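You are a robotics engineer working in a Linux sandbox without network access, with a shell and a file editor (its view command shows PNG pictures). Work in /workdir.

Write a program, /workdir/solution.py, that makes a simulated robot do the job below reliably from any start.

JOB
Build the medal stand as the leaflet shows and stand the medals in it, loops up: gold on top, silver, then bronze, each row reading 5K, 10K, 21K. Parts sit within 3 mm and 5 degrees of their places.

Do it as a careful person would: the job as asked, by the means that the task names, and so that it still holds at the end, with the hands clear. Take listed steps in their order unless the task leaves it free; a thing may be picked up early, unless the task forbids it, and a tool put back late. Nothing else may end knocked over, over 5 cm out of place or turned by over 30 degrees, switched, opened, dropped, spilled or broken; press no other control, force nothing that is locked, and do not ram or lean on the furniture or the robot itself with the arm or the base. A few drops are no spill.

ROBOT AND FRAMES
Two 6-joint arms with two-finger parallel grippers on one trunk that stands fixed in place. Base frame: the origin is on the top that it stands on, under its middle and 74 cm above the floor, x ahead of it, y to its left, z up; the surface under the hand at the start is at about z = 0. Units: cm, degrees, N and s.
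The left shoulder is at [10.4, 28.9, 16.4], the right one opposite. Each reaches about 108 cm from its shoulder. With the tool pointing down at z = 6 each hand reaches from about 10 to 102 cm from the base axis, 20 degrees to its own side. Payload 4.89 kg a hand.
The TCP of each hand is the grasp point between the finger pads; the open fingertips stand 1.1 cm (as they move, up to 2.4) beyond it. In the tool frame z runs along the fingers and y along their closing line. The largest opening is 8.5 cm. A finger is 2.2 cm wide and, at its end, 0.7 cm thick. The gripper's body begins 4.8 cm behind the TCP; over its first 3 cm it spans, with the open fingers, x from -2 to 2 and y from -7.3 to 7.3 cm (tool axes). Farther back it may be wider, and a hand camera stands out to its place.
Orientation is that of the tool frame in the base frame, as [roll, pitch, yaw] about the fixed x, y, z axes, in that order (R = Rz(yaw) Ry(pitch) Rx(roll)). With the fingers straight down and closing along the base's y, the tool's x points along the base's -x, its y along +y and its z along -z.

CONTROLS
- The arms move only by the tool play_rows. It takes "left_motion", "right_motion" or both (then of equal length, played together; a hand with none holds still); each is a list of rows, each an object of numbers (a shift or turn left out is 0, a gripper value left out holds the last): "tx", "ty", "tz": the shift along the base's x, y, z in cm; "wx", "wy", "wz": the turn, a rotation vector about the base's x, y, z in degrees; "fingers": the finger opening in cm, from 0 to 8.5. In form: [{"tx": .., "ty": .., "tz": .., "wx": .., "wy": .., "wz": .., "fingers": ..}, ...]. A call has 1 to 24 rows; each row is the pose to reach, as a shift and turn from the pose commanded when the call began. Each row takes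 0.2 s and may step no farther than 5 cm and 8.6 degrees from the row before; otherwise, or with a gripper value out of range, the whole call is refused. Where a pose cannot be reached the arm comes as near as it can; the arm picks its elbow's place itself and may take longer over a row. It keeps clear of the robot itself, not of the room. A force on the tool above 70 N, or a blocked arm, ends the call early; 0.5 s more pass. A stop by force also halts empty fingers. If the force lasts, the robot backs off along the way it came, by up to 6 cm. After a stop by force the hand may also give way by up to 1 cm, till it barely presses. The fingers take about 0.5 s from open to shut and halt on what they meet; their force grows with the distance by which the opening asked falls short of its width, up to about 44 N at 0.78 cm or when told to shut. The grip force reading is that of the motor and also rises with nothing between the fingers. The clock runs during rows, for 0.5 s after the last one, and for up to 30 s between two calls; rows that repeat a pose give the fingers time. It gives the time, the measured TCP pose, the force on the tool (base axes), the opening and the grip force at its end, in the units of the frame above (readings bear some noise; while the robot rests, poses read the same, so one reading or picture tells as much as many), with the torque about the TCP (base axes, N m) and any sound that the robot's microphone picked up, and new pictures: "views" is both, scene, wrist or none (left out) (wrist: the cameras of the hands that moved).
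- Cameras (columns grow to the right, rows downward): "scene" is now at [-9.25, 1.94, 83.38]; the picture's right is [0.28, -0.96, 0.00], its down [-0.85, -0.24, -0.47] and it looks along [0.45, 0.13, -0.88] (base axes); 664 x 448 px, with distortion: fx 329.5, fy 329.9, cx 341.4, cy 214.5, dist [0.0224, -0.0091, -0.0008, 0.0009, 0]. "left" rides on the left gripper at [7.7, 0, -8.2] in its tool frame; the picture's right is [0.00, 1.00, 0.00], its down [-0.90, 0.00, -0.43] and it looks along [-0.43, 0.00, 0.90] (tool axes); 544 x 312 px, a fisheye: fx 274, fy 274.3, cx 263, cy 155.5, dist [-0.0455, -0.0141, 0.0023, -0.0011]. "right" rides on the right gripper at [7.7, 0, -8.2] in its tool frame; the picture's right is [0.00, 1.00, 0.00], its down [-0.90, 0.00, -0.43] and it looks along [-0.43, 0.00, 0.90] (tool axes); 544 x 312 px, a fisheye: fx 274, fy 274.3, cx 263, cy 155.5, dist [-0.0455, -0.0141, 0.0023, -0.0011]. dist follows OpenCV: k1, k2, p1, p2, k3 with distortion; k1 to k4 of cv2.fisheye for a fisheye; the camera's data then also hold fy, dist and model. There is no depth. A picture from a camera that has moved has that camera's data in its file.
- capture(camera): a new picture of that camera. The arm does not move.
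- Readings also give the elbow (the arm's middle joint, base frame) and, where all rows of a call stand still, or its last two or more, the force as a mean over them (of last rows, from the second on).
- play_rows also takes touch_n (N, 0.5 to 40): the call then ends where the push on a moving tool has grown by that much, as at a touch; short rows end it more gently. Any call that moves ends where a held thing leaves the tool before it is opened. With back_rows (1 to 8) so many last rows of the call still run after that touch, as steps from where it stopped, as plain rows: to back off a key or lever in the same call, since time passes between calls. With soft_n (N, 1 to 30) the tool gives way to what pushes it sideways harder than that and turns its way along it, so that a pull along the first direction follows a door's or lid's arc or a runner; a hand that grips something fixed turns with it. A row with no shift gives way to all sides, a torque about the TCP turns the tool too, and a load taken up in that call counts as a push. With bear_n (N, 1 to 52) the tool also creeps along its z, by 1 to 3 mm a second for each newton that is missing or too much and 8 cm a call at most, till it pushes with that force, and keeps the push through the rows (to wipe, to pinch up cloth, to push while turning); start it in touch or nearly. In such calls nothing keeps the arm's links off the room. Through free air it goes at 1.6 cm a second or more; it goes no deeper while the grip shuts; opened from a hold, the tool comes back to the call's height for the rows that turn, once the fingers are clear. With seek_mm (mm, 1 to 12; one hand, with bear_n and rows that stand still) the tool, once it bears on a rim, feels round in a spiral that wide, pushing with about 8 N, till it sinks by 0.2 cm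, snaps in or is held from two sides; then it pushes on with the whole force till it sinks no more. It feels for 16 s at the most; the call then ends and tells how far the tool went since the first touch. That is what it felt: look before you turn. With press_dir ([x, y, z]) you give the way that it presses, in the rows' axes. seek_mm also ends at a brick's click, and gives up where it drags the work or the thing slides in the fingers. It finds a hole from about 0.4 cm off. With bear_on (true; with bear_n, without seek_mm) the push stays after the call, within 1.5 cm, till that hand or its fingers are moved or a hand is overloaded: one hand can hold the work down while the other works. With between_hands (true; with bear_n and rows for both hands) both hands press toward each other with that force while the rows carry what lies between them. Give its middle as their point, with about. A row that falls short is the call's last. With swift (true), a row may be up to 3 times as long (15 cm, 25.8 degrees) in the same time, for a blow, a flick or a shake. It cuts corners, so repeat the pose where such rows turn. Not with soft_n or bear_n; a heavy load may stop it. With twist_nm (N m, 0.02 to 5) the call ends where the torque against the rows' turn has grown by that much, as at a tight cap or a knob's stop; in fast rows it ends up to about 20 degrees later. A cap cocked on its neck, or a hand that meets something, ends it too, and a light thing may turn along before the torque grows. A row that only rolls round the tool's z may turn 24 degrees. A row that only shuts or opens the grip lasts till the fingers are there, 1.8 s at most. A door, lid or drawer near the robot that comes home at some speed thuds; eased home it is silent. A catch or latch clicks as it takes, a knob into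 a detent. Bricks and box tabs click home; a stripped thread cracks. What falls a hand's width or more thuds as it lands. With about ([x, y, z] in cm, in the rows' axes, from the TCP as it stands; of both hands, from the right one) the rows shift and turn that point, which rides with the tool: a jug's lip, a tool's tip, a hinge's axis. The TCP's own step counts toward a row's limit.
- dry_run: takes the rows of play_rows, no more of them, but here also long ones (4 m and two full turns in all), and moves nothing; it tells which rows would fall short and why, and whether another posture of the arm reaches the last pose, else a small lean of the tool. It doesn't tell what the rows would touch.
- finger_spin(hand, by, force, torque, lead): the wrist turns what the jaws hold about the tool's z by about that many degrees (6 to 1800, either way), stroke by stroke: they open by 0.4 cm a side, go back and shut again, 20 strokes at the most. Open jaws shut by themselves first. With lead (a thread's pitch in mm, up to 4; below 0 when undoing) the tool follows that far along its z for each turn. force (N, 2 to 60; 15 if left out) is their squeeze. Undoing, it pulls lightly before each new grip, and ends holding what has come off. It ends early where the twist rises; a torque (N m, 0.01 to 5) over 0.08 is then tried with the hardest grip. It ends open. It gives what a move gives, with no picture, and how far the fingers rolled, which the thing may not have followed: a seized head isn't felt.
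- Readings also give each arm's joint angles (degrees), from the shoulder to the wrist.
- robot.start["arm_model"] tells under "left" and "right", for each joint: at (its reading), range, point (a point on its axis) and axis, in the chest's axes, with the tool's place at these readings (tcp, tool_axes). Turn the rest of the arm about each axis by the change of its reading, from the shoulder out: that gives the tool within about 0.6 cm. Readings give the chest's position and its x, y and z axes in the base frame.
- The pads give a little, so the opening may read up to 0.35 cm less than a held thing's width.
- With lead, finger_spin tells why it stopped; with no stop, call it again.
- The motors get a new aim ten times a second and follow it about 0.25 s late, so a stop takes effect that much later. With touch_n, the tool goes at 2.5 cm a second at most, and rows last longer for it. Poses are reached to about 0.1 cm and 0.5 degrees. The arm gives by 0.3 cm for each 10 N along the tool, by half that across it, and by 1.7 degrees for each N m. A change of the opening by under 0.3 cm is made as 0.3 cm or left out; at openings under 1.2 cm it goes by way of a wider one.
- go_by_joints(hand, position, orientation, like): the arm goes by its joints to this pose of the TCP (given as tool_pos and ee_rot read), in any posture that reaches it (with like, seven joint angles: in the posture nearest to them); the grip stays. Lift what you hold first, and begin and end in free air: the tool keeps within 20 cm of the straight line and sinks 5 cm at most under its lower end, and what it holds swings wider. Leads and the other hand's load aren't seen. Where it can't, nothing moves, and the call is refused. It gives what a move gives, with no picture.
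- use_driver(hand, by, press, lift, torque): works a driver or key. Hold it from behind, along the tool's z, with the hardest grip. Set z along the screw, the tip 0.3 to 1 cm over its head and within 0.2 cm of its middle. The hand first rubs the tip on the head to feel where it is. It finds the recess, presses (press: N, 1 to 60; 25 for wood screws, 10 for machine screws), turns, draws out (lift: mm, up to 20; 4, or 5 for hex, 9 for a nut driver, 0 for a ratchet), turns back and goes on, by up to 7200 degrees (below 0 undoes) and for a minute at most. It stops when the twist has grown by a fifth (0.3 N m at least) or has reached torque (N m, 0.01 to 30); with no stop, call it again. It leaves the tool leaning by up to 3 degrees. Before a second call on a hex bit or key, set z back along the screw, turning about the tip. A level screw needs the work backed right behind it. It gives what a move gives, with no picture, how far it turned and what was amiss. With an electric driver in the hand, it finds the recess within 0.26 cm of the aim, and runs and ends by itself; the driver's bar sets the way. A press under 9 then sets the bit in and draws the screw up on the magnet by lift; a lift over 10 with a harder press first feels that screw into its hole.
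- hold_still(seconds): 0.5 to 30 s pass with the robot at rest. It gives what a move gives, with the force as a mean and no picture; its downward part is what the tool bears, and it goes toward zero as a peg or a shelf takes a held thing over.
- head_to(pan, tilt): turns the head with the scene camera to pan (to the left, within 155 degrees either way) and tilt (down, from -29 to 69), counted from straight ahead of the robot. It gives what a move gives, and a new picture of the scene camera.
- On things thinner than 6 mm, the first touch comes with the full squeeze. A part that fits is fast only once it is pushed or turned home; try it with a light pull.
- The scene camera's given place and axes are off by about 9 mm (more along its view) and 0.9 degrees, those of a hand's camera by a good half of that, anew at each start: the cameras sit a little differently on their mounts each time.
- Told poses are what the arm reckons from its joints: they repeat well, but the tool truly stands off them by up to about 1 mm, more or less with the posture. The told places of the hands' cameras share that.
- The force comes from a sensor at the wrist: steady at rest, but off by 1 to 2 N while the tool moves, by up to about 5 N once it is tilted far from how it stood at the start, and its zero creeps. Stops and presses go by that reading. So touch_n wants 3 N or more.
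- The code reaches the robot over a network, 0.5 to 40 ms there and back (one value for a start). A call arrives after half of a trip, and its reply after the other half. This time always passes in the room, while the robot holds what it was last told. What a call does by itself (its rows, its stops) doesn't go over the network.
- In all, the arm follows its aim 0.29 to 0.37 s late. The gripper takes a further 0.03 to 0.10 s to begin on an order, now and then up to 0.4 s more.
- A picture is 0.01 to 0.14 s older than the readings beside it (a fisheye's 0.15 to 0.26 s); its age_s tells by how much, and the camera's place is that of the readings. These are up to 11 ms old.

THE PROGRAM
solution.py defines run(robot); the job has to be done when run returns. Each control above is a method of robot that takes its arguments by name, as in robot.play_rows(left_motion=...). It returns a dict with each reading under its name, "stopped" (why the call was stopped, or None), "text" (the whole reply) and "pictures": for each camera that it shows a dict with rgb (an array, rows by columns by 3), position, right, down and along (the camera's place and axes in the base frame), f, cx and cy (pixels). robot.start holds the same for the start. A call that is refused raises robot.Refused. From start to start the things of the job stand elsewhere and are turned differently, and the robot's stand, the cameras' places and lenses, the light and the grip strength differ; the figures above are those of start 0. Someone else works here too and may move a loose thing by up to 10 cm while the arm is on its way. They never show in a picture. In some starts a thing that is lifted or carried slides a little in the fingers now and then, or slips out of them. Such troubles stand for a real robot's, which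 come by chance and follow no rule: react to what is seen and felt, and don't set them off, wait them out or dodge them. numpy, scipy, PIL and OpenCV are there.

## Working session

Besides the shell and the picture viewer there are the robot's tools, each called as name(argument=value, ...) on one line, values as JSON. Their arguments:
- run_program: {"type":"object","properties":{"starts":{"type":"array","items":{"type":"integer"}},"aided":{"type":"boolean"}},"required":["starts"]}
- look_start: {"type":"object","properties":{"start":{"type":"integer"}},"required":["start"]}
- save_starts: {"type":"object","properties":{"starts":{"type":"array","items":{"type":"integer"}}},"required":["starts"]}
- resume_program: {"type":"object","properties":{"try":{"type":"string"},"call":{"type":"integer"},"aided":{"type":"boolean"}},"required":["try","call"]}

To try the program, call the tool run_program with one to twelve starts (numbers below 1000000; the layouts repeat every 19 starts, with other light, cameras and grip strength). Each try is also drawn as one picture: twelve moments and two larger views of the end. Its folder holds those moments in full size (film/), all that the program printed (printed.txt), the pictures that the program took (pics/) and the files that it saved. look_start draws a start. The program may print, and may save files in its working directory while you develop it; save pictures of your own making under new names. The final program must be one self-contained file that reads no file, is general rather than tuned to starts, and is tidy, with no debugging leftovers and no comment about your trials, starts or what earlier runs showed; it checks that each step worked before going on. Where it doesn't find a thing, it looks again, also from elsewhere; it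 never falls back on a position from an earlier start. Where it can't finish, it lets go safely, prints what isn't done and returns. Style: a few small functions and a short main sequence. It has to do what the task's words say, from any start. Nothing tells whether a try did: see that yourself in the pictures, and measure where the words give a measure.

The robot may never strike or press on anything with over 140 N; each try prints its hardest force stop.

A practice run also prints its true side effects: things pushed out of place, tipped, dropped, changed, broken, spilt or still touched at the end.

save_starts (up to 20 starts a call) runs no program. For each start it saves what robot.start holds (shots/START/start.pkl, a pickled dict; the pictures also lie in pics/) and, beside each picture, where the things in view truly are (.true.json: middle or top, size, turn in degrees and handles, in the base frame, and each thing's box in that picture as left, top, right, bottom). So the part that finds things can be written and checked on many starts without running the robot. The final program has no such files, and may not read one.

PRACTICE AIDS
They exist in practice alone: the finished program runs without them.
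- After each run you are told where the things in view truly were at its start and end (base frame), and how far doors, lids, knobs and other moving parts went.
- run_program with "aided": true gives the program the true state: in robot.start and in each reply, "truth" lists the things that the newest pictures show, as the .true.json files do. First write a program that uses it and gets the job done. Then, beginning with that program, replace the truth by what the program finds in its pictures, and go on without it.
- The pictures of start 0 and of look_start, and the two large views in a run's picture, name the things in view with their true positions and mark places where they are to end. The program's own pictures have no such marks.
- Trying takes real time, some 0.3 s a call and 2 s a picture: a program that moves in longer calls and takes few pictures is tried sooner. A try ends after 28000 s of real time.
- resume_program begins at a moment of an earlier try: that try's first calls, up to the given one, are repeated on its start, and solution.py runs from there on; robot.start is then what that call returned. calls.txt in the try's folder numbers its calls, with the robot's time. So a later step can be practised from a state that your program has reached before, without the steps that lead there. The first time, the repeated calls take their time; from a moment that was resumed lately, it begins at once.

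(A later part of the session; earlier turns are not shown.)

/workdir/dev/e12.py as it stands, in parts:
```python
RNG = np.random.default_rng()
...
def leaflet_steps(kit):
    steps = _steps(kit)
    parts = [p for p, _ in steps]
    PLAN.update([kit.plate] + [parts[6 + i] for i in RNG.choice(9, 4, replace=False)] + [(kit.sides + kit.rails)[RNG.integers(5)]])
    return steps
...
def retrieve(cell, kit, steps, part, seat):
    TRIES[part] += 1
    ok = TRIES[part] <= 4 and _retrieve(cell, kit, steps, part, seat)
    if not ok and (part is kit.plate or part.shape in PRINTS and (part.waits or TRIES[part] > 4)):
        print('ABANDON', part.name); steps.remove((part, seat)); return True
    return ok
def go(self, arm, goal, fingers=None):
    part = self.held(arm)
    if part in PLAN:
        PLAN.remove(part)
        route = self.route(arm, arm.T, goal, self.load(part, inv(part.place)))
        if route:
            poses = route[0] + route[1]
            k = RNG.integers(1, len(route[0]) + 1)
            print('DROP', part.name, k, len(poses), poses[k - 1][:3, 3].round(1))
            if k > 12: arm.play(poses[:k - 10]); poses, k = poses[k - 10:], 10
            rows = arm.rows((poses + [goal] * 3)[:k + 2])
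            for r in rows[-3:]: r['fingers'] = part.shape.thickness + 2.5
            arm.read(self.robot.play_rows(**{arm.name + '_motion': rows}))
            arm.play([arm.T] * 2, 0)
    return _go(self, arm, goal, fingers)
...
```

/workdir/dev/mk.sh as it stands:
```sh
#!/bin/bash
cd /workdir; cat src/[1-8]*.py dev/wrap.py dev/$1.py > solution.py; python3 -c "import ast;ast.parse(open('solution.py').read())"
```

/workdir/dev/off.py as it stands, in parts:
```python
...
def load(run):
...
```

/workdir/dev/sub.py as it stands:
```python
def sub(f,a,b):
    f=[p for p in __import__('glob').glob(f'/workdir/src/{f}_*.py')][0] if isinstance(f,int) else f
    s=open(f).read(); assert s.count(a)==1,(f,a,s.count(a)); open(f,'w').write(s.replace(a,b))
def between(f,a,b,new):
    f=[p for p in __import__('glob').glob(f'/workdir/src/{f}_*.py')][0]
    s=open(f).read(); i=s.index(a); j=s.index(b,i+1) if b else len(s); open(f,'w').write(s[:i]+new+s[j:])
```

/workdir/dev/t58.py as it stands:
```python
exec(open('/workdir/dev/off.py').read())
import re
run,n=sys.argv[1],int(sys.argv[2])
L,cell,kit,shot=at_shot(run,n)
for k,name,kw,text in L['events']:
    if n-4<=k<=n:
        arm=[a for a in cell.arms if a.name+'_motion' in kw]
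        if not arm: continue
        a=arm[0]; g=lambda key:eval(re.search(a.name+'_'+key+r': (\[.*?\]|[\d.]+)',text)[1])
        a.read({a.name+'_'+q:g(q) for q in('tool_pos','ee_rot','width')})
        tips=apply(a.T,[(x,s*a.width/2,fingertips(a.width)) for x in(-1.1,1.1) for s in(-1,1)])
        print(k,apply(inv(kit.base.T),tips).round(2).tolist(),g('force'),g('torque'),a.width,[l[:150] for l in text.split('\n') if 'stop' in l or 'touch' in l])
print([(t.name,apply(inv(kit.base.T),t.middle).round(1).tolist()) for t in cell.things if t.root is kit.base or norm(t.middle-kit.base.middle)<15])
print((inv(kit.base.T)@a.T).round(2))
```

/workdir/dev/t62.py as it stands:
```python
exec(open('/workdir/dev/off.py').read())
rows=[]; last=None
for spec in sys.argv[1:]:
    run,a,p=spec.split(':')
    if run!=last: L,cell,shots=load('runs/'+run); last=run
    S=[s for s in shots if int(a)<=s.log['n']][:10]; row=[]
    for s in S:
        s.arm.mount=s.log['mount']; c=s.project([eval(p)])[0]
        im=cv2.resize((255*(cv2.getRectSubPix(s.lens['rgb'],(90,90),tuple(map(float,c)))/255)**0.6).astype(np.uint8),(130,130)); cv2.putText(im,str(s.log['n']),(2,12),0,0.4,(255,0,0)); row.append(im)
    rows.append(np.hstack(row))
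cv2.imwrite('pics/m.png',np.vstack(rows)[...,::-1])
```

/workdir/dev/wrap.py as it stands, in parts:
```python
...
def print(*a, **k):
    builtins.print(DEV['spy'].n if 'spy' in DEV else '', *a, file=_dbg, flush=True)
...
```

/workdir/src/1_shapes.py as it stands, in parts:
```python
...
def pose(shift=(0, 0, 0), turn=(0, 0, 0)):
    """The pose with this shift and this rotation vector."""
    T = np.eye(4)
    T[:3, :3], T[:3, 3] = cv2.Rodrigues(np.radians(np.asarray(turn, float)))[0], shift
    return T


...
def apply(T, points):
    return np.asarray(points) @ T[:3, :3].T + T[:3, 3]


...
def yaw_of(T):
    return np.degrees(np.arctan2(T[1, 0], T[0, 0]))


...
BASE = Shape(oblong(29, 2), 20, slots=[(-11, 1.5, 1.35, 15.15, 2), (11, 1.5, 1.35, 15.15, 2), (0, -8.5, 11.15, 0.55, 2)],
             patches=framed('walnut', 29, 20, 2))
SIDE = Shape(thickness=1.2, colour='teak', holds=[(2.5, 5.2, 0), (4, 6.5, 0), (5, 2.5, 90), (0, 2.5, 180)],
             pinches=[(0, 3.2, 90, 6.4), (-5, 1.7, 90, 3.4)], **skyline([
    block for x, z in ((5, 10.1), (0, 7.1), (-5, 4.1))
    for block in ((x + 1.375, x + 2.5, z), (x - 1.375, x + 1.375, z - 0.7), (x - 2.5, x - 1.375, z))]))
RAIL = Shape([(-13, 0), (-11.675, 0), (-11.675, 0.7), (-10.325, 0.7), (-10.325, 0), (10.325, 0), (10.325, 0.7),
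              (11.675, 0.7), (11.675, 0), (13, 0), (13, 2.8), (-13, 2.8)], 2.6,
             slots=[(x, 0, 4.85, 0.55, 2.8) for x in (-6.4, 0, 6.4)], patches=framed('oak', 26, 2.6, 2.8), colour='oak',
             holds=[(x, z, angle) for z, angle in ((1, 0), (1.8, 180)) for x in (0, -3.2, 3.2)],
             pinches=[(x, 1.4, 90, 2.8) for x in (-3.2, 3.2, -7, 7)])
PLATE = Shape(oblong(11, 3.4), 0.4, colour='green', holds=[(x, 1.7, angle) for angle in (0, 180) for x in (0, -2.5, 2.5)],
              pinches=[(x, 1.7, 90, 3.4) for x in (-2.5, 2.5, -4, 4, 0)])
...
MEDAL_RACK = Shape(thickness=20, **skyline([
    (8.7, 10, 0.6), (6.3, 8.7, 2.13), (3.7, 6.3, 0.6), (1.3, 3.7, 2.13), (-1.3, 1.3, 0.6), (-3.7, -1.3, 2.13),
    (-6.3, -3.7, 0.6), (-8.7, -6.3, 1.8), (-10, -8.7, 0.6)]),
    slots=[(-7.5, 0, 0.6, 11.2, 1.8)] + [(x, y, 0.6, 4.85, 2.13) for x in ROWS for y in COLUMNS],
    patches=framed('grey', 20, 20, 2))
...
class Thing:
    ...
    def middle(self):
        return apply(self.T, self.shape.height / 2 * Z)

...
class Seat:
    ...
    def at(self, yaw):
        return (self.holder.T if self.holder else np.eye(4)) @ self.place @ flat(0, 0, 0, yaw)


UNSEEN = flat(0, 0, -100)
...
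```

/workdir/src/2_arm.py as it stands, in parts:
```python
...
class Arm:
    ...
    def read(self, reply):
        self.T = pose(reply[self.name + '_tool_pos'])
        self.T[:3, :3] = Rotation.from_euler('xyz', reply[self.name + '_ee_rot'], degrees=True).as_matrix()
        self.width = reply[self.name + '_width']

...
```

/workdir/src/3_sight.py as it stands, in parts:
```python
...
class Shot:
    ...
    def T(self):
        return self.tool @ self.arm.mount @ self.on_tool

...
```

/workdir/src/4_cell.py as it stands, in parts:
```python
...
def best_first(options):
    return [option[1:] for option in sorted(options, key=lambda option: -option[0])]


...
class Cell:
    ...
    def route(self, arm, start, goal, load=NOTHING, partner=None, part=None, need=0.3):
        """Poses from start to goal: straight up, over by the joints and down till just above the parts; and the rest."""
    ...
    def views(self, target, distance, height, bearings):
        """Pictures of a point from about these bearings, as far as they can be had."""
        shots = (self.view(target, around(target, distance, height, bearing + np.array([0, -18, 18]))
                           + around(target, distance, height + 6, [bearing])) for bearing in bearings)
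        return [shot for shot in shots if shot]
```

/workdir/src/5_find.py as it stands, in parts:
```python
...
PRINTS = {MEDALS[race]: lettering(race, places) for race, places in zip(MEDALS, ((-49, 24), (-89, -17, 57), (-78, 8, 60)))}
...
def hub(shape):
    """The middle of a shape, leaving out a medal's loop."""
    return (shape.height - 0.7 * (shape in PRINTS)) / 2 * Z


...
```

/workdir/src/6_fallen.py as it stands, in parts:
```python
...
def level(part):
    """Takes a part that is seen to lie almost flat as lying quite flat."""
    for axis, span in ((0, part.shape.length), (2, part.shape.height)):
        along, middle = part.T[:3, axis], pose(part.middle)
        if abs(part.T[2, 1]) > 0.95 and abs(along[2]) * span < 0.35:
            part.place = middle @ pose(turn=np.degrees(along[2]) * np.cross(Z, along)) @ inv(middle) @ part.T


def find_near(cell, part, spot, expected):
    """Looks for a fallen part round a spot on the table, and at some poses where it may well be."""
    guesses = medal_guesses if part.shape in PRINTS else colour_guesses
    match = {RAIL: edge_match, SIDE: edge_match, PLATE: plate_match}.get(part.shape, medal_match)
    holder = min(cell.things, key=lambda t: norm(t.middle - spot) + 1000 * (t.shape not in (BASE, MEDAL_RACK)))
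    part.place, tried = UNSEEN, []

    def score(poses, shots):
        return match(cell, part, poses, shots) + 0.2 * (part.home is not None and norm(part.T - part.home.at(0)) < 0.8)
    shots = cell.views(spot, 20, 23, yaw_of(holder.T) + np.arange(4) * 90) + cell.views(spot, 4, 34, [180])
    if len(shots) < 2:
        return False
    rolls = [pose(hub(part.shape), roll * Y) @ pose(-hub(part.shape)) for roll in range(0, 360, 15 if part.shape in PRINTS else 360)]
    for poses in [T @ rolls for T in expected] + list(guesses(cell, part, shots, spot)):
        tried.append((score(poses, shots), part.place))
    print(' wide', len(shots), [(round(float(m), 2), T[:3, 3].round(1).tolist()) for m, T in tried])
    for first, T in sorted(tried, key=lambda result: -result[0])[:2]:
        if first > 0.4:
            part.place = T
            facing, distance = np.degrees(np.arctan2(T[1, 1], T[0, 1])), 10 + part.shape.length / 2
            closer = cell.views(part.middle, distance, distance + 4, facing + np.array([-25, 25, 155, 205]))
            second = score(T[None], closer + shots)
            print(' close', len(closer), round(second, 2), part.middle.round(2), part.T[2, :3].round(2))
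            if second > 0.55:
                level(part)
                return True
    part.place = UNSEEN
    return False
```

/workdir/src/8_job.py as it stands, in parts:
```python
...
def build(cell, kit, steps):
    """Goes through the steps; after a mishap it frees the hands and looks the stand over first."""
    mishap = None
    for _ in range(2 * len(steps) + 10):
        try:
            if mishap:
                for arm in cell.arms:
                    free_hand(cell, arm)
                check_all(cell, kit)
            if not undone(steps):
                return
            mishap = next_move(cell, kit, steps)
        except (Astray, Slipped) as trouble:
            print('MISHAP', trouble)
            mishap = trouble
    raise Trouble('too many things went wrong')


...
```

View /workdir/pics/m.png

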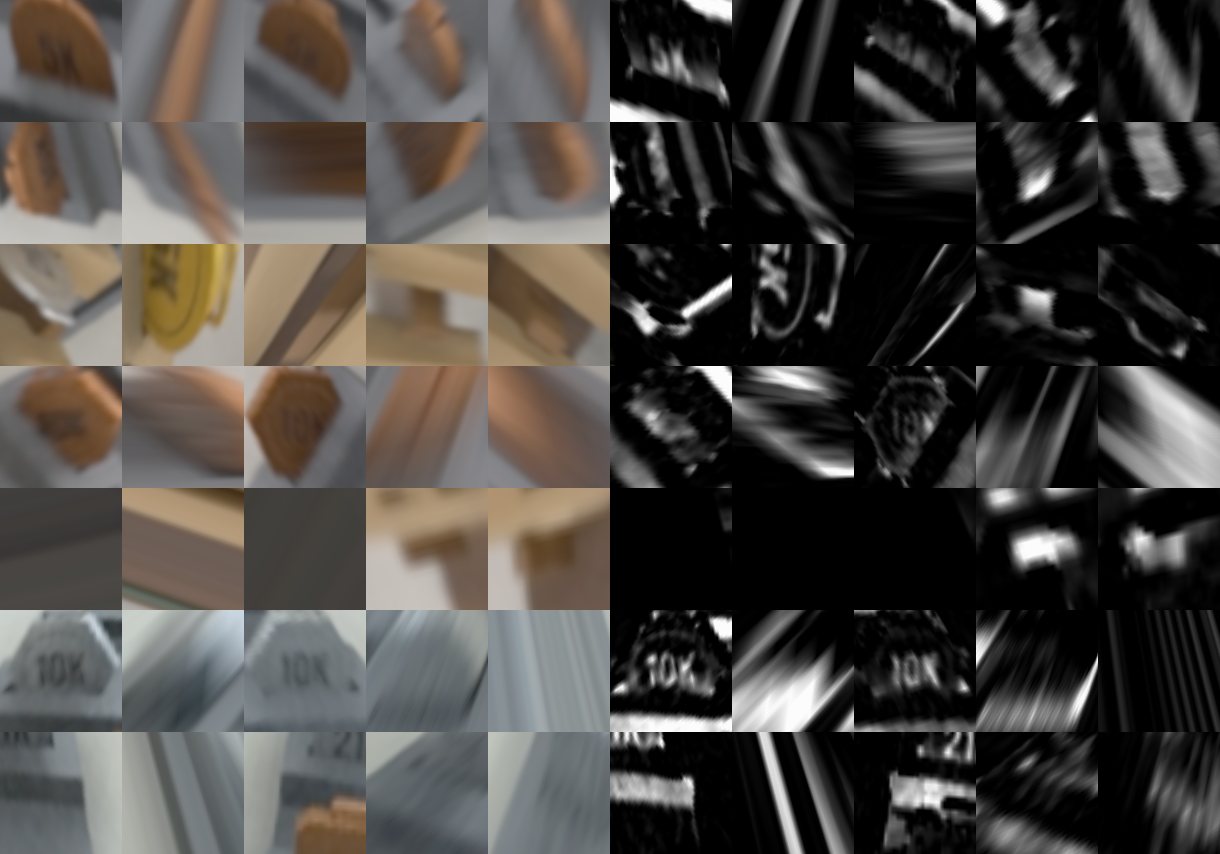

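```bash
cd /workdir && python3 - <<'EOF'
exec(open('/workdir/dev/sub.py').read())
between(6,"def find_near",None,'''def part_match(cell, part, poses, shots):
    """Puts a part where it shows best, starting from some poses; tells how well it does, with a bonus if it is in its rack."""
    match = {RAIL: edge_match, SIDE: edge_match, PLATE: plate_match}.get(part.shape, medal_match)(cell, part, poses, shots)
    return match + 0.12 * (part.home is not None and norm(apply(part.T - part.home.at(0), hub(part.shape))) < 0.5)


def confirm(cell, part, T, shots):
    """Looks from close by whether a part is at about this pose, and measures it there."""
    part.place = T
    facing, distance = np.degrees(np.arctan2(T[1, 1], T[0, 1])), 10 + part.shape.length / 2
    closer = cell.views(part.middle, distance, distance + 4, facing + np.array([-25, 25, 155, 205]))
    matches = [part_match(cell, part, T[None], some) for some in (closer or shots, closer + shots)]
    print(' close', len(closer), np.round(matches, 2), part.middle.round(2), part.T[2, :3].round(2))
    level(part)
    return np.mean(matches) > 0.55


def find_near(cell, part, spot, expected):
    """Looks for a fallen part round a spot on the table, and at some poses where it may well be."""
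    guesses, count = (medal_guesses, 24) if part.shape in PRINTS else (colour_guesses, 1)
    rolls = [pose(hub(part.shape), i * 360 / count * Y) @ pose(-hub(part.shape)) for i in range(count)]
    holder = min((t for t in cell.things if t.shape in (BASE, MEDAL_RACK)), key=lambda t: norm(t.middle - spot))
    part.place = UNSEEN
    shots = cell.views(spot, 20, 23, yaw_of(holder.T) + np.arange(4) * 90) + cell.views(spot, 4, 34, [180])
    if len(shots) < 2:
        return False
    starts = [T @ rolls for T in expected] + list(guesses(cell, part, shots, spot))
    tried = [(part_match(cell, part, poses, shots), part.place) for poses in starts]
    print(' wide', len(shots), [(round(float(m), 2), T[:3, 3].round(1).tolist()) for m, T in tried])
    return any(confirm(cell, part, T, shots) for T, in best_first(result for result in tried if result[0] > 0.4)[:3])
''')
sub(8,"range(2 * len(steps) + 10)","range(3 * len(steps))")
s=open('dev/e12.py').read()
s=s.replace("TRIES[part] <= 4","TRIES[part] <= 7").replace("TRIES[part] > 4","TRIES[part] > 7").replace("k = RNG.integers(1, len(route[0]) + 1)","k = RNG.integers(1 + 5 * (part.shape is PLATE), len(route[0]) + 1)")
s=s.replace("[(kit.sides + kit.rails)[RNG.integers(5)]]","[(kit.sides * 2 + kit.rails)[RNG.integers(7)]]").replace("RNG.choice(9, 4,","RNG.choice(9, 3,")
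open('dev/e12.py','w').write(s)
EOF
cat dev/plan.py | head -30; OMP_NUM_THREADS=1 timeout 500 python3 dev/plan.py "range(0,3)" | cut -c1-200 | tail; dev/mk.sh e12
```

```text
exec(open('/workdir/dev/off.py').read())
import json
def setup(st):
    start=pickle.load(open(f'/workdir/shots/{st}/start.pkl','rb'))
    tr=json.load(open(glob.glob(f'/workdir/shots/{st}/pics/*scene*.true.json')[0])); tr=tr if isinstance(tr,list) else tr['things']
    cell,kit=Cell(Fake(start)),Kit()
    base,srack,sides,rails,mrack,plate,medals=truth_things(tr)
    kit.base.place,kit.side_rack.place,kit.medal_rack.place=base.T,srack.T,mrack.T
    if len(rails)<3: rails.append(Thing('',RAIL,flat(30,48,0,0)))
    for a,b in zip(kit.rails,rails): a.place=b.T
    for t,n in zip(kit.medals,['silver 10K','gold 5K','bronze 21K','gold 10K','bronze 5K','silver 21K','bronze 10K','gold 21K','silver 5K']): t.name,t.shape=n+' medal',MEDALS[n.split()[1]]
    front=max(np.r_[apply(base.T,[(x,y,0) for x in(-14.5,14.5) for y in (-10,10)]),apply(mrack.T,[(x,y,0) for x in(-10,10) for y in (-10,10)])][:,0])
    cell.walls[1]=max(69,base.T[1,3]+70); cell.things=kit.all+[Thing('leaflet',LEAFLET,flat(front+4,base.T[1,3]-5,0,0))]
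    for a in cell.arms: a.width=1.6; a.T=a.body(PARKED+(a.inward*90,0,0,0,0,0))[0]; a.parked=a.balls()
    return cell,kit
if __name__=='__main__':
  for st in eval(sys.argv[1]):
    cell,kit=setup(st); out=[]; t0=time.time(); steps=leaflet_steps(kit)
    def bring(cell,part,seat):
        w=next(ways(cell,part,seat),None)
        out.append(('*' if not seat.holder else '')+(f"{w[0].name[0]}{w[1].cost:.1f}"+(f"h{max(T[2,3] for T in w[3]):.0f}" if w[3] else 'HAND') if w else 'NONE'))
        if w: cell.active=w[0]
        part.put(seat.at(0),seat.holder); return True
    check=lambda *a:None
    build(cell,kit,steps)
    print(st,*out,f'{time.time()-t0:.0f}s',flush=True)
0 r0.0h23 r0.0h23 r0.0h21 l0.4h20 l0.4h19 l0.0h19 l0.0h25 l0.0h30 l0.0h28 l0.0h28 l0.0h29 l0.0h26 l0.0h28 l0.0h28 l0.0h26 9s
1 *l1.2h36 *l0.4h42 *l1.2h19 r0.0h24 r0.4h23 r0.0h24 r0.0h36 r0.0h39 r1.7h59 r0.0h26 r0.0h31 r0.0h29 r0.0h27 r0.0h31 r0.0h27 l0.0h29 l0.0h30 r0.0h27 100s
2 r0.0h26 r0.0h23 r0.0h21 l0.0h20 l0.0h28 l0.0h23 l0.0h25 l0.0h30 l0.0h28 l0.0h30 l0.0h30 l0.0h27 l0.0h31 l0.0h32 l0.0h27 8s
```

```bash
cd /workdir && dev/mk.sh e12 && grep -c "def confirm" solution.py && rm -rf old/src_v7 && cp -r src old/src_v7 && ls runs | tail -3
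```

```text
1
020_start30
020_start36
020_start7
```

run_program(starts=[3,4,5,6,8,9,36], aided=true)

```text
start 3: the program ran to its end; ended at 1673 s after 777 calls; force stops 0; side effects: md goldk was dropped, not set down; md rail0 was dropped, not set down; md silverk was dropped, not set down; md bronzek was dropped, not set down; picture: runs/021_start3/film.png
truly, at the start (base frame, cm): medal stand base middle [30.6, -7.0, 1.0], turned -179.0 degrees; stepped side middle [28.1, 17.0, 6.1], turned -88.0 degrees; stepped side middle [28.3, 12.0, 6.1], turned -88.0 degrees; slotted rail middle [44.4, 44.3, 1.4], turned -153.0 degrees; slotted rail middle [50.1, 33.8, 1.4], turned 2.0 degrees; slotted rail middle [44.6, 26.5, 1.4], turned 4.0 degrees; title plate middle [21.8, -43.4, 2.3], turned -81.0 degrees; round bronze medal middle [31.7, -41.9, 3.5], turned -81.0 degrees; six sided bronze medal middle [37.6, -47.5, 3.4], turned -81.0 degrees; square bronze medal middle [25.8, -36.3, 3.3], turned -81.0 degrees; round silver medal middle [35.7, -34.8, 3.5], turned -81.0 degrees; six sided silver medal middle [27.7, -49.0, 3.4], turned -81.0 degrees; square silver medal middle [30.8, -35.6, 3.3], turned -81.0 degrees; round gold medal middle [26.8, -42.7, 3.5], turned -81.0 degrees; six sided gold medal middle [32.7, -48.3, 3.4], turned -81.0 degrees; square gold medal middle [36.7, -41.2, 3.3], turned -81.0 degrees
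truly, at the end (base frame, cm): medal stand base middle [30.6, -7.0, 1.0], turned -180.0 degrees; stepped side middle [41.7, -8.4, 6.1], turned -180.0 degrees; stepped side middle [19.7, -8.6, 6.1], turned -180.0 degrees; slotted rail middle [30.7, -8.5, 8.1], turned -180.0 degrees; slotted rail middle [30.6, -3.5, 5.1], turned -180.0 degrees; slotted rail middle [30.7, -13.5, 11.1], turned -179.0 degrees; title plate middle [30.5, 1.5, 2.7], turned -180.0 degrees; round bronze medal middle [37.2, -3.5, 7.9], turned 0.0 degrees; six sided bronze medal middle [30.8, -3.5, 7.8], turned -180.0 degrees; square bronze medal middle [24.3, -3.6, 7.7], turned -180.0 degrees; round silver medal middle [37.1, -8.5, 10.9], turned -180.0 degrees; six sided silver medal middle [30.7, -8.6, 10.8], turned -179.0 degrees; square silver medal middle [24.3, -8.6, 10.7], turned 0.0 degrees; round gold medal middle [37.2, -13.4, 13.9], turned -180.0 degrees; six sided gold medal middle [30.9, -13.5, 13.8], turned -180.0 degrees; square gold medal middle [24.3, -13.6, 13.7], turned -180.0 degrees

start 4: the program ran to its end; ended at 1858 s after 840 calls; force stops 0; side effects: md bronzek was dropped, not set down; md bronzek was dropped, not set down; md silverk was dropped, not set down; picture: runs/021_start4/film.png
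truly, at the start (base frame, cm): medal stand base middle [32.4, 2.4, 1.0], turned 174.0 degrees; stepped side middle [28.7, 25.4, 6.1], turned -84.0 degrees; stepped side middle [29.2, 20.4, 6.1], turned -84.0 degrees; slotted rail middle [32.0, 33.2, 1.4], turned -4.0 degrees; slotted rail middle [36.7, 38.5, 1.4], turned -1.0 degrees; slotted rail middle [27.7, 53.3, 1.4], turned -9.0 degrees; title plate middle [24.3, -25.2, 2.3], turned -109.0 degrees; round bronze medal middle [33.8, -28.4, 3.5], turned -109.0 degrees; six sided bronze medal middle [36.5, -36.0, 3.4], turned -109.0 degrees; square bronze medal middle [31.1, -20.7, 3.3], turned -109.0 degrees; round silver medal middle [40.6, -23.9, 3.5], turned -109.0 degrees; six sided silver medal middle [27.0, -32.8, 3.4], turned -109.0 degrees; square silver medal middle [35.8, -22.3, 3.3], turned -109.0 degrees; round gold medal middle [29.0, -26.8, 3.5], turned -109.0 degrees; six sided gold medal middle [31.7, -34.4, 3.4], turned -109.0 degrees; square gold medal middle [38.5, -30.0, 3.3], turned -109.0 degrees
truly, at the end (base frame, cm): medal stand base middle [32.4, 2.3, 1.0], turned 174.0 degrees; stepped side middle [43.2, -0.5, 6.1], turned 174.0 degrees; stepped side middle [21.3, 2.0, 6.1], turned 174.0 degrees; slotted rail middle [31.7, -4.2, 11.1], turned 174.0 degrees; slotted rail middle [32.8, 5.7, 5.1], turned -7.0 degrees; slotted rail middle [32.2, 0.7, 8.1], turned -7.0 degrees; title plate middle [33.4, 10.7, 2.7], turned 174.0 degrees; round bronze medal middle [39.2, 5.0, 7.9], turned 174.0 degrees; six sided bronze medal middle [32.9, 5.7, 7.8], turned -7.0 degrees; square bronze medal middle [26.5, 6.5, 7.7], turned 173.0 degrees; round silver medal middle [38.5, 0.0, 10.9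], turned 173.0 degrees; six sided silver medal middle [32.2, 0.7, 10.8], turned 174.0 degrees; square silver medal middle [25.9, 1.4, 10.7], turned 173.0 degrees; round gold medal middle [38.1, -4.9, 13.9], turned 174.0 degrees; six sided gold medal middle [31.8, -4.2, 13.8], turned 173.0 degrees; square gold medal middle [25.4, -3.5, 13.7], turned 173.0 degrees

start 5: the program ran to its end; ended at 1714 s after 814 calls; force stops 0; side effects: md goldk was dropped, not set down; md side0 was dropped, not set down; md goldk was dropped, not set down; md bronzek was dropped, not set down; picture: runs/021_start5/film.png
truly, at the start (base frame, cm): medal stand base middle [18.8, 17.1, 1.0], turned -4.0 degrees; stepped side middle [29.5, 44.5, 6.1], turned -87.0 degrees; stepped side middle [29.8, 39.5, 6.1], turned -87.0 degrees; slotted rail middle [35.0, 51.4, 1.4], turned 0.0 degrees; slotted rail middle [44.9, 56.7, 1.4], turned 3.0 degrees; slotted rail middle [51.3, 66.4, 1.4], turned 177.0 degrees; title plate middle [26.4, -8.5, 2.3], turned -112.0 degrees; round bronze medal middle [35.7, -12.2, 3.5], turned -112.0 degrees; six sided bronze medal middle [37.9, -20.0, 3.4], turned -112.0 degrees; square bronze medal middle [33.5, -4.4, 3.3], turned -112.0 degrees; round silver medal middle [42.7, -8.2, 3.5], turned -112.0 degrees; six sided silver medal middle [28.7, -16.3, 3.4], turned -112.0 degrees; square silver medal middle [38.1, -6.3, 3.3], turned -112.0 degrees; round gold medal middle [31.1, -10.3, 3.5], turned -112.0 degrees; six sided gold medal middle [33.3, -18.1, 3.4], turned -112.0 degrees; square gold medal middle [40.3, -14.1, 3.3], turned -112.0 degrees
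truly, at the end (base frame, cm): medal stand base middle [18.8, 17.2, 1.0], turned -4.0 degrees; stepped side middle [29.9, 17.9, 6.1], turned -4.0 degrees; stepped side middle [7.9, 19.4, 6.1], turned -4.0 degrees; slotted rail middle [19.2, 23.7, 11.1], turned -4.0 degrees; slotted rail middle [18.9, 18.7, 8.1], turned -4.0 degrees; slotted rail middle [18.6, 13.7, 5.1], turned -4.0 degrees; title plate middle [18.2, 8.7, 2.7], turned 176.0 degrees; round bronze medal middle [12.2, 14.2, 7.9], turned -4.0 degrees; six sided bronze medal middle [18.5, 13.7, 7.8], turned 176.0 degrees; square bronze medal middle [25.0, 13.2, 7.7], turned -4.0 degrees; round silver medal middle [12.6, 19.1, 10.9], turned -4.0 degrees; six sided silver medal middle [18.9, 18.6, 10.8], turned -4.0 degrees; square silver medal middle [25.4, 18.2, 10.7], turned -4.0 degrees; round gold medal middle [13.0, 24.1, 13.9], turned -3.0 degrees; six sided gold medal middle [19.3, 23.7, 13.8], turned -4.0 degrees; square gold medal middle [25.7, 23.2, 13.7], turned -4.0 degrees

start 6: the program ran to its end; ended at 3234 s after 1454 calls; force stops 0; side effects: md side1 was dropped, not set down; md goldk was dropped, not set down; md silverk was dropped, not set down; picture: runs/021_start6/film.png
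truly, at the start (base frame, cm): medal stand base middle [22.4, -3.2, 1.0], turned 10.0 degrees; stepped side middle [28.4, 20.0, 6.1], turned -90.0 degrees; stepped side middle [28.4, 15.0, 6.1], turned -90.0 degrees; slotted rail middle [29.9, 27.2, 1.4], turned 4.0 degrees; slotted rail middle [32.1, 32.9, 1.4], turned -3.0 degrees; slotted rail middle [33.5, 44.2, 1.4], turned -30.0 degrees; title plate middle [26.9, -29.0, 2.3], turned -88.0 degrees; round bronze medal middle [36.9, -28.7, 3.5], turned -88.0 degrees; six sided bronze medal middle [42.1, -34.9, 3.4], turned -88.0 degrees; square bronze medal middle [31.7, -22.4, 3.3], turned -88.0 degrees; round silver medal middle [41.7, -22.1, 3.5], turned -88.0 degrees; six sided silver medal middle [32.1, -35.2, 3.4], turned -88.0 degrees; square silver medal middle [36.7, -22.3, 3.3], turned -88.0 degrees; round gold medal middle [31.9, -28.8, 3.5], turned -88.0 degrees; six sided gold medal middle [37.1, -35.1, 3.4], turned -88.0 degrees; square gold medal middle [41.9, -28.5, 3.3], turned -88.0 degrees
truly, at the end (base frame, cm): medal stand base middle [22.4, -3.1, 1.0], turned 9.0 degrees; stepped side middle [33.0, 0.2, 6.1], turned 9.0 degrees; stepped side middle [11.3, -3.4, 6.1], turned 9.0 degrees; slotted rail middle [21.3, 3.4, 11.1], turned 9.0 degrees; slotted rail middle [22.9, -6.5, 5.1], turned -171.0 degrees; slotted rail middle [22.1, -1.6, 8.1], turned 9.0 degrees; title plate middle [23.7, -11.5, 2.7], turned -171.0 degrees; round bronze medal middle [16.5, -7.6, 7.9], turned 9.0 degrees; six sided bronze medal middle [22.9, -6.5, 7.8], turned 9.0 degrees; square bronze medal middle [29.2, -5.5, 7.7], turned 9.0 degrees; round silver medal middle [16.9, -4.4, 4.8], turned 6.0 degrees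; six sided silver medal middle [22.0, -1.6, 10.8], turned -171.0 degrees; square silver medal middle [28.3, -0.6, 10.7], turned 9.0 degrees; round gold medal middle [15.0, 2.3, 13.9], turned 9.0 degrees; six sided gold medal middle [21.2, 3.3, 13.8], turned 9.0 degrees; square gold medal middle [27.5, 4.4, 13.7], turned 9.0 degrees

start 8: the program ran to its end; ended at 2207 s after 1078 calls; force stops 0; side effects: md side1 was dropped, not set down; md goldk was dropped, not set down; md silverk was dropped, not set down; picture: runs/021_start8/film.png
truly, at the start (base frame, cm): medal stand base middle [32.2, 3.1, 1.0], turned -174.0 degrees; stepped side middle [35.0, 26.4, 6.1], turned -95.0 degrees; stepped side middle [34.5, 21.4, 6.1], turned -95.0 degrees; slotted rail middle [39.9, 32.7, 1.4], turned -1.0 degrees; slotted rail middle [34.5, 43.0, 1.4], turned 6.0 degrees; slotted rail middle [39.7, 55.5, 1.4], turned -177.0 degrees; title plate middle [24.2, -28.9, 2.3], turned -117.0 degrees; round bronze medal middle [33.2, -33.4, 3.5], turned -117.0 degrees; six sided bronze medal middle [34.7, -41.3, 3.4], turned -117.0 degrees; square bronze medal middle [31.6, -25.4, 3.3], turned -117.0 degrees; round silver medal middle [40.5, -29.9, 3.5], turned -117.0 degrees; six sided silver medal middle [25.8, -36.8, 3.4], turned -117.0 degrees; square silver medal middle [36.0, -27.7, 3.3], turned -117.0 degrees; round gold medal middle [28.7, -31.1, 3.5], turned -117.0 degrees; six sided gold medal middle [30.3, -39.1, 3.4], turned -117.0 degrees; square gold medal middle [37.6, -35.6, 3.3], turned -117.0 degrees
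truly, at the end (base frame, cm): medal stand base middle [32.2, 3.0, 1.0], turned -174.0 degrees; stepped side middle [43.3, 2.7, 6.1], turned -174.0 degrees; stepped side middle [21.5, 0.3, 6.1], turned -174.0 degrees; slotted rail middle [32.9, -3.5, 11.1], turned -174.0 degrees; slotted rail middle [32.4, 1.5, 8.1], turned -174.0 degrees; slotted rail middle [31.9, 6.5, 5.1], turned -174.0 degrees; title plate middle [31.3, 11.4, 2.7], turned 6.0 degrees; round bronze medal middle [38.2, 7.2, 7.9], turned -174.0 degrees; six sided bronze medal middle [32.0, 6.5, 7.8], turned -174.0 degrees; square bronze medal middle [25.6, 5.7, 7.7], turned -174.0 degrees; round silver medal middle [38.8, 2.2, 10.9], turned 6.0 degrees; six sided silver medal middle [32.4, 1.6, 10.8], turned 6.0 degrees; square silver medal middle [26.1, 0.9, 10.7], turned -174.0 degrees; round gold medal middle [39.3, -2.8, 13.9], turned -174.0 degrees; six sided gold medal middle [33.1, -3.5, 13.8], turned 6.0 degrees; square gold medal middle [26.5, -4.1, 13.7], turned -174.0 degrees

start 9: the program ran to its end; ended at 2764 s after 1249 calls; force stops 0; side effects: md goldk was dropped, not set down; md rail2 was dropped, not set down; md goldk was dropped, not set down; md silverk was dropped, not set down; picture: runs/021_start9/film.png
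truly, at the start (base frame, cm): medal stand base middle [22.9, -6.2, 1.0], turned -6.0 degrees; stepped side middle [22.5, 21.4, 6.1], turned -52.0 degrees; stepped side middle [25.6, 17.4, 6.1], turned -52.0 degrees; slotted rail middle [39.9, 32.4, 1.4], turned 3.0 degrees; slotted rail middle [35.3, 38.8, 1.4], turned -2.0 degrees; slotted rail middle [32.3, 48.5, 1.4], turned -167.0 degrees; title plate middle [19.9, -30.0, 2.3], turned -94.0 degrees; round bronze medal middle [29.9, -30.7, 3.5], turned -94.0 degrees; six sided bronze medal middle [34.4, -37.4, 3.4], turned -94.0 degrees; square bronze medal middle [25.3, -23.9, 3.3], turned -94.0 degrees; round silver medal middle [35.3, -24.6, 3.5], turned -94.0 degrees; six sided silver medal middle [24.5, -36.7, 3.4], turned -94.0 degrees; square silver medal middle [30.3, -24.3, 3.3], turned -94.0 degrees; round gold medal middle [24.9, -30.3, 3.5], turned -94.0 degrees; six sided gold medal middle [29.5, -37.0, 3.4], turned -94.0 degrees; square gold medal middle [34.9, -31.0, 3.3], turned -94.0 degrees
truly, at the end (base frame, cm): medal stand base middle [22.9, -5.8, 1.0], turned -5.0 degrees; stepped side middle [34.0, -5.4, 6.1], turned -5.0 degrees; stepped side middle [12.1, -3.4, 6.1], turned -5.0 degrees; slotted rail middle [22.6, -9.4, 5.1], turned -5.0 degrees; slotted rail middle [23.1, -4.4, 8.1], turned 175.0 degrees; slotted rail middle [23.5, 0.6, 11.1], turned -5.0 degrees; title plate middle [22.2, -14.3, 2.7], turned -5.0 degrees; round bronze medal middle [16.2, -8.9, 7.9], turned -5.0 degrees; six sided bronze medal middle [22.5, -9.4, 7.8], turned -5.0 degrees; square bronze medal middle [29.0, -10.0, 7.7], turned -5.0 degrees; round silver medal middle [16.6, -3.8, 10.9], turned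 -5.0 degrees; six sided silver medal middle [23.1, -4.3, 10.8], turned -5.0 degrees; square silver medal middle [29.5, -5.0, 10.7], turned -5.0 degrees; round gold medal middle [28.4, -18.9, 1.3], turned 95.0 degrees; six sided gold medal middle [23.6, 0.6, 13.8], turned -5.0 degrees; square gold medal middle [30.1, 0.0, 13.7], turned -5.0 degrees

start 36: the program ran to its end; ended at 1813 s after 861 calls; force stops 0; side effects: md silverk was dropped, not set down; md side0 was dropped, not set down; md goldk was dropped, not set down; md goldk was dropped, not set down; picture: runs/021_start36/film.png
truly, at the start (base frame, cm): medal stand base middle [33.8, -8.8, 1.0], turned 91.0 degrees; stepped side middle [33.5, 15.0, 6.1], turned -90.0 degrees; stepped side middle [33.5, 10.0, 6.1], turned -90.0 degrees; slotted rail middle [56.3, 17.0, 1.4], turned -159.0 degrees; slotted rail middle [45.9, 28.2, 1.4], turned -1.0 degrees; slotted rail middle [29.1, 40.1, 1.4], turned 17.0 degrees; title plate middle [23.7, -43.9, 2.3], turned -74.0 degrees; round bronze medal middle [33.4, -41.2, 3.5], turned -74.0 degrees; six sided bronze medal middle [39.9, -45.9, 3.4], turned -74.0 degrees; square bronze medal middle [26.8, -36.4, 3.3], turned -74.0 degrees; round silver medal middle [36.4, -33.6, 3.5], turned -74.0 degrees; six sided silver medal middle [30.3, -48.7, 3.4], turned -74.0 degrees; square silver medal middle [31.6, -35.0, 3.3], turned -74.0 degrees; round gold medal middle [28.5, -42.5, 3.5], turned -74.0 degrees; six sided gold medal middle [35.1, -47.3, 3.4], turned -74.0 degrees; square gold medal middle [38.2, -39.8, 3.3], turned -74.0 degrees
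truly, at the end (base frame, cm): medal stand base middle [33.6, -8.8, 1.0], turned 91.0 degrees; stepped side middle [32.3, -19.8, 6.1], turned 91.0 degrees; stepped side middle [31.8, 2.2, 6.1], turned 91.0 degrees; slotted rail middle [37.1, -8.7, 5.1], turned -89.0 degrees; slotted rail middle [32.0, -8.8, 8.1], turned 91.0 degrees; slotted rail middle [27.1, -8.9, 11.1], turned 91.0 degrees; title plate middle [42.1, -8.6, 2.7], turned -88.0 degrees; round bronze medal middle [37.2, -15.1, 7.9], turned 91.0 degrees; six sided bronze medal middle [37.1, -8.8, 7.8], turned 91.0 degrees; square bronze medal middle [36.9, -2.3, 7.7], turned 91.0 degrees; round silver medal middle [32.1, -15.1, 10.9], turned 91.0 degrees; six sided silver medal middle [32.1, -8.8, 10.8], turned 91.0 degrees; square silver medal middle [31.8, -2.3, 10.7], turned 91.0 degrees; round gold medal middle [27.2, -15.3, 13.9], turned 91.0 degrees; six sided gold medal middle [27.0, -8.9, 13.8], turned 91.0 degrees; square gold medal middle [26.9, -2.4, 13.7], turned 91.0 degrees
```

```bash
cd /workdir; for r in 3 4 5 8 36; do echo == $r $(grep -c DROP runs/021_start$r/dbg.txt) $(grep -c FOUND runs/021_start$r/dbg.txt); grep -E "DRAG|ABANDON|Stopped|Trace|MISHAP|False" runs/021_start$r/dbg.txt | grep -v slipped| sed 's/  */ /g; s/ medal//' | cut -c1-110; done | head -50; f(){ echo == $1; grep -E "$2|DRAG|MISHAP|take|ABANDON" runs/021_start$1/dbg.txt | grep -vE "check|take -?0.0. (0.4|2.6|1.2|0.39|2.59)"| sed 's/  */ /g; s/ medal//' | cut -c1-120 | head -50; }; f 6 "silver 5K"; f 9 "gold 5K"
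```

```text
== 3 5 5
== 4 5 6
506 MISHAP the silver 10K is not where it was
== 5 5 5
804 check bronze 5K False 0.7 [0.05 0. 0.12] [-0. -4.9 0. ]
804 check bronze 10K False 0.71 [-0.04 -0. -0.02] [-0. -4.1 0. ]
807 check bronze 5K False 0.56 [-0.07 0. -0.02] [ -0. -11.4 0. ]
== 8 5 12
162 check side False 0.68 [-0.16 0.19 0.25] [-1.8 2. 0.1]
233 check side False 0.9 [-0.17 0.11 0.1 ] [-1. 1.5 -0.3]
450 check title plate False 0.0 [ 0.01 0.02 -0.11] [-0.3 -0.2 0. ]
643 MISHAP the gold 10K is not where it was
690 DRAG True [3. 0. 0.]
1071 check bronze 5K False 0.67 [ 0.01 0. -0.05] [-0. -4.2 0. ]
== 36 5 7
228 MISHAP the title plate is not where it was
279 DRAG True [3. 0. 0.]
== 6
110 MISHAP it slipped out of the fingers
159 take -0.42 6.4
162 MISHAP it slipped out of the fingers
204 take -0.42 6.4
254 MISHAP it slipped out of the fingers
318 take -0.04 3.4
370 MISHAP it slipped out of the fingers
418 take -0.64 2.79
503 MISHAP it slipped out of the fingers
560 MISHAP it slipped out of the fingers
758 DRAG False [0. 0. 0.]
809 take 5.68 6.08
811 MISHAP the gold 10K is not where it was
859 take 4.57 6.12
861 MISHAP the gold 10K is not where it was
909 DRAG True [1.5 2.6 0. ]
951 take -0.36 4.85
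986 take -0.09 3.4
1115 silver 5K left [ 0. -0. 0.] 0.4 0
1120 DROP silver 5K 20 28 [17.1 -4.1 26.6]
1123 MISHAP it slipped out of the fingers
1234 FOUND True silver 5K [([16.9, -4.4, 4.8], 24, [51.6, -2.0, -3.9])] 13 base [ 45. -11. 1.] rack [35. 21.]
1234 DRAG False [0. 0. 0.]
1246 MISHAP it slipped out of the fingers
1451 FOUND True silver 5K [([16.9, -4.4, 4.8], 24, [37.1, 18.6, 3.3])] 23 base [34. 12. 8.] rack [21. 42.]
1451 DRAG False [0. 0. 0.]
1451 ABANDON silver 5K
== 9
128 MISHAP it slipped out of the fingers
170 take -0.25 3.4
270 MISHAP it slipped out of the fingers
330 gold 5K left [ 0. -0. 0.] 0.4 0
335 DROP gold 5K 6 21 [ 24.4 -24.7 23.7]
337 MISHAP it slipped out of the fingers
375 FOUND True gold 5K [([30.6, -19.0, 1.4], 83, [-0.0, 0.1, 0.1])] 82 base [ 9. -12. 1.] rack [ 2. 12.]
383 DRAG True [-6. 0. 0.]
417 FOUND True gold 5K [([28.4, -18.9, 1.3], 101, [-0.0, 0.0, 0.0])] 100 base [ 7. -12. 1.] rack [ 0. 12.]
417 DRAG False [0. 0. 0.]
424 take 0.0 2.6
465 FOUND True gold 5K [([28.4, -18.9, 1.3], 101, [-0.1, 0.1, 0.0])] 100 base [ 7. -12. 1.] rack [ 0. 12.]
465 DRAG False [0. 0. 0.]
519 FOUND True gold 5K [([28.4, -18.9, 1.3], 101, [-0.0, 0.1, 0.0])] 100 base [ 7. -12. 1.] rack [ 0. 12.]
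527 gold 5K left [90. 0. -0.] 5.680000000000001 None
531 take 0.04 4.67
533 MISHAP the gold 5K is not where it was
568 FOUND True gold 5K [([28.4, -19.0, 1.3], 100, [-0.0, 0.1, 0.1])] 100 base [ 7. -12. 1.] rack [ 0. 12.]
568 DRAG False [0. 0. 0.]
623 FOUND True gold 5K [([28.4, -19.0, 1.3], 100, [0.0, 0.1, 0.0])] 99 base [ 7. -13. 1.] rack [ 0. 12.]
623 DRAG False [0. 0. 0.]
660 MISHAP it slipped out of the fingers
727 take -0.6 2.79
738 take 1.46 3.44
740 MISHAP the fingers did not get hold of it
791 take -0.62 2.79
866 take -0.0 0.4
895 MISHAP it slipped out of the fingers
934 take -0.52 4.6
975 take -0.0 0.4
1030 MISHAP it slipped out of the fingers
1191 FOUND True gold 5K [([28.4, -18.9, 1.3], 101, [0.0, -0.0, 0.0])] 100 base [ 7. -13. 1.] rack [ 1. 12.]
1191 DRAG False [0. 0. 0.]
1215 take -0.05 3.4
1232 take -0.0 2.6
1246 ABANDON gold 5K
```

```bash
cd /workdir && cat > dev/tilts.py <<'EOF'
import pickle,glob,sys
for run in sorted(glob.glob(f'/workdir/runs/{sys.argv[1]}*')):
    try: L=pickle.load(open(run+'/log.pkl','rb'))
    except Exception: continue
    print(run[-9:],[(''.join(w[0] for w in t['name'].split()),t['tilt']) for t in L['truth'] if t['tilt']>0],len(L['truth']))
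EOF
python3 dev/tilts.py 021 | cut -c1-300;  python3 dev/tilts.py 020 | cut -c1-300; awk '$1>=790' runs/021_start5/dbg.txt | grep -E "bronze" | cut -c1-120; awk '$1>=1234 && $1<=1300' runs/021_start6/dbg.txt | grep -v check| cut -c1-150; OMP_NUM_THREADS=1 python3 dev/t58.py runs/021_start6 809 | cut -c1-600;  OMP_NUM_THREADS=1 python3 dev/t62.py "021_start9:385:(28.4,-18.9,1.3)" "021_start6:1126:(16.9,-4.4,4.8)" "021_start8:158:(21.5,0.3,6)"
```

```text
21_start3 [] 16
1_start36 [] 16
21_start4 [] 16
21_start5 [] 16
21_start6 [('rsm', 24)] 16
21_start8 [] 16
21_start9 [('rsm', 1), ('sssm', 4), ('rgm', 101)] 16
20_start2 [] 16
0_start28 [('rbm', 4), ('ssbm', 4), ('sbm', 90), ('rsm', 1), ('rgm', 90)] 16
0_start29 [('sssm', 3), ('rgm', 3), ('ssgm', 90)] 16
0_start30 [('rbm', 68), ('ssbm', 60)] 16
0_start36 [('ss', 16)] 16
20_start7 [('rsm', 87), ('rgm', 2), ('sgm', 90)] 16
801   check bronze 21K medal True 0.8 [ 0.02  0.   -0.01] [-0.   0.8  0. ]
804   check bronze 21K medal True 0.67 [ 0.05 -0.    0.04] [-0.  -1.6  0. ]
804   check bronze 5K medal False 0.7 [0.05 0.   0.12] [-0.  -4.9  0. ]
804   check bronze 10K medal False 0.71 [-0.04 -0.   -0.02] [-0.  -4.1  0. ]
807   check bronze 5K medal False 0.56 [-0.07  0.   -0.02] [ -0.  -11.4   0. ]
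807   check bronze 10K medal True 0.75 [-0.14 -0.   -0.06] [-0. -1.  0.]
811   check bronze 5K medal True 0.77 [ 0.01 -0.    0.1 ] [ 0.  -1.4  0. ]
1234  close 4 [0.47 0.6 ] [56.64 -6.36 15.25] [ 0.54 -0.3  -0.79]
1234  close 0 [0.57 0.57] [68.53 -6.35  0.91] [-0.22  0.07  0.97]
1234 FOUND True silver 5K medal [([16.9, -4.4, 4.8], 24, [51.6, -2.0, -3.9])] 13 base [ 45. -11.   1.] rack [35. 21.]
1234 DRAG False [0. 0. 0.]
1239 silver 10K medal right [ 0. -0.  0.] 0.4 0
1240   look medal rack 0.8 [-0.03  0.03 -0.04]
1243  take -0.02 0.4
1244 DROP silver 10K medal 3 30 [ 32.1 -35.2  21.7]
1246 MISHAP it slipped out of the fingers
1252   look base 0.84 [ 0.01 -0.02 -0.  ]
1272  wide 5 [(0.45, [32.8, -34.5, 25.9]), (0.34, [19.5, -0.6, 11.1]), (0.84, [32.0, -35.4, 0.4]), (0.52, [57.3, -2.7, 2.8]), (0.84, [32.0, -35.4, 0.4
1288  close 4 [0.76 0.83] [ 32.01 -35.27   3.21] [-0.01 -0.01  1.  ]
1288 FOUND True silver 10K medal [([32.0, -35.3, 3.4], 0, [0.0, 0.0, -0.2])] 1 base [  4. -33.   3.] rack [-3. -6.]
1292 silver 10K medal right [ 0. -0.  0.] 0.4 0
1295  take -0.07 0.4
805 [[6.45, 3.26, 12.38], [1.08, 6.11, 12.4], [5.72, 1.87, 13.91], [0.35, 4.71, 13.94]] [-2.2, 0.0, 1.2] [0.1, -0.27, 0.16] 6.08 []
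806 [[5.92, 4.36, 12.82], [0.29, 6.66, 12.85], [5.39, 3.04, 14.5], [-0.24, 5.34, 14.53]] [-2.1, -0.1, 1.1] [0.11, -0.24, 0.19] 6.08 []
807 [[6.05, 4.34, 6.75], [0.43, 6.66, 6.71], [5.49, 3.03, 8.42], [-0.13, 5.35, 8.39]] [-3.1, -0.4, 4.5] [0.14, -0.5, 0.22] 6.08 []
809 [[5.55, 3.4, 5.85], [-0.07, 5.73, 5.82], [4.99, 2.08, 7.52], [-0.63, 4.41, 7.48]] [-2.8, -1.7, 3.3] [0.23, -0.48, 0.16] 6.08 ["stopped in row 3 (left hand): the force on the tool changed by as much as was asked; the commanded pose now lies on the row's line, as far along as th"]
[('base', [0.0, 0.0, 1.0]), ('side', [11.0, 1.5, 6.0]), ('side', [-11.0, 1.5, 6.0]), ('title plate', [0.0, -8.5, 2.7]), ('gold 10K medal', [0.7, 0.2, 2.2]), ('rail', [0.0, -3.5, 5.1])]
[[-0.25 -0.92 -0.29  3.  ]
 [-0.6   0.38 -0.7   5.23]
 [ 0.76 -0.01 -0.65  7.9 ]
 [ 0.    0.    0.    1.  ]]
```

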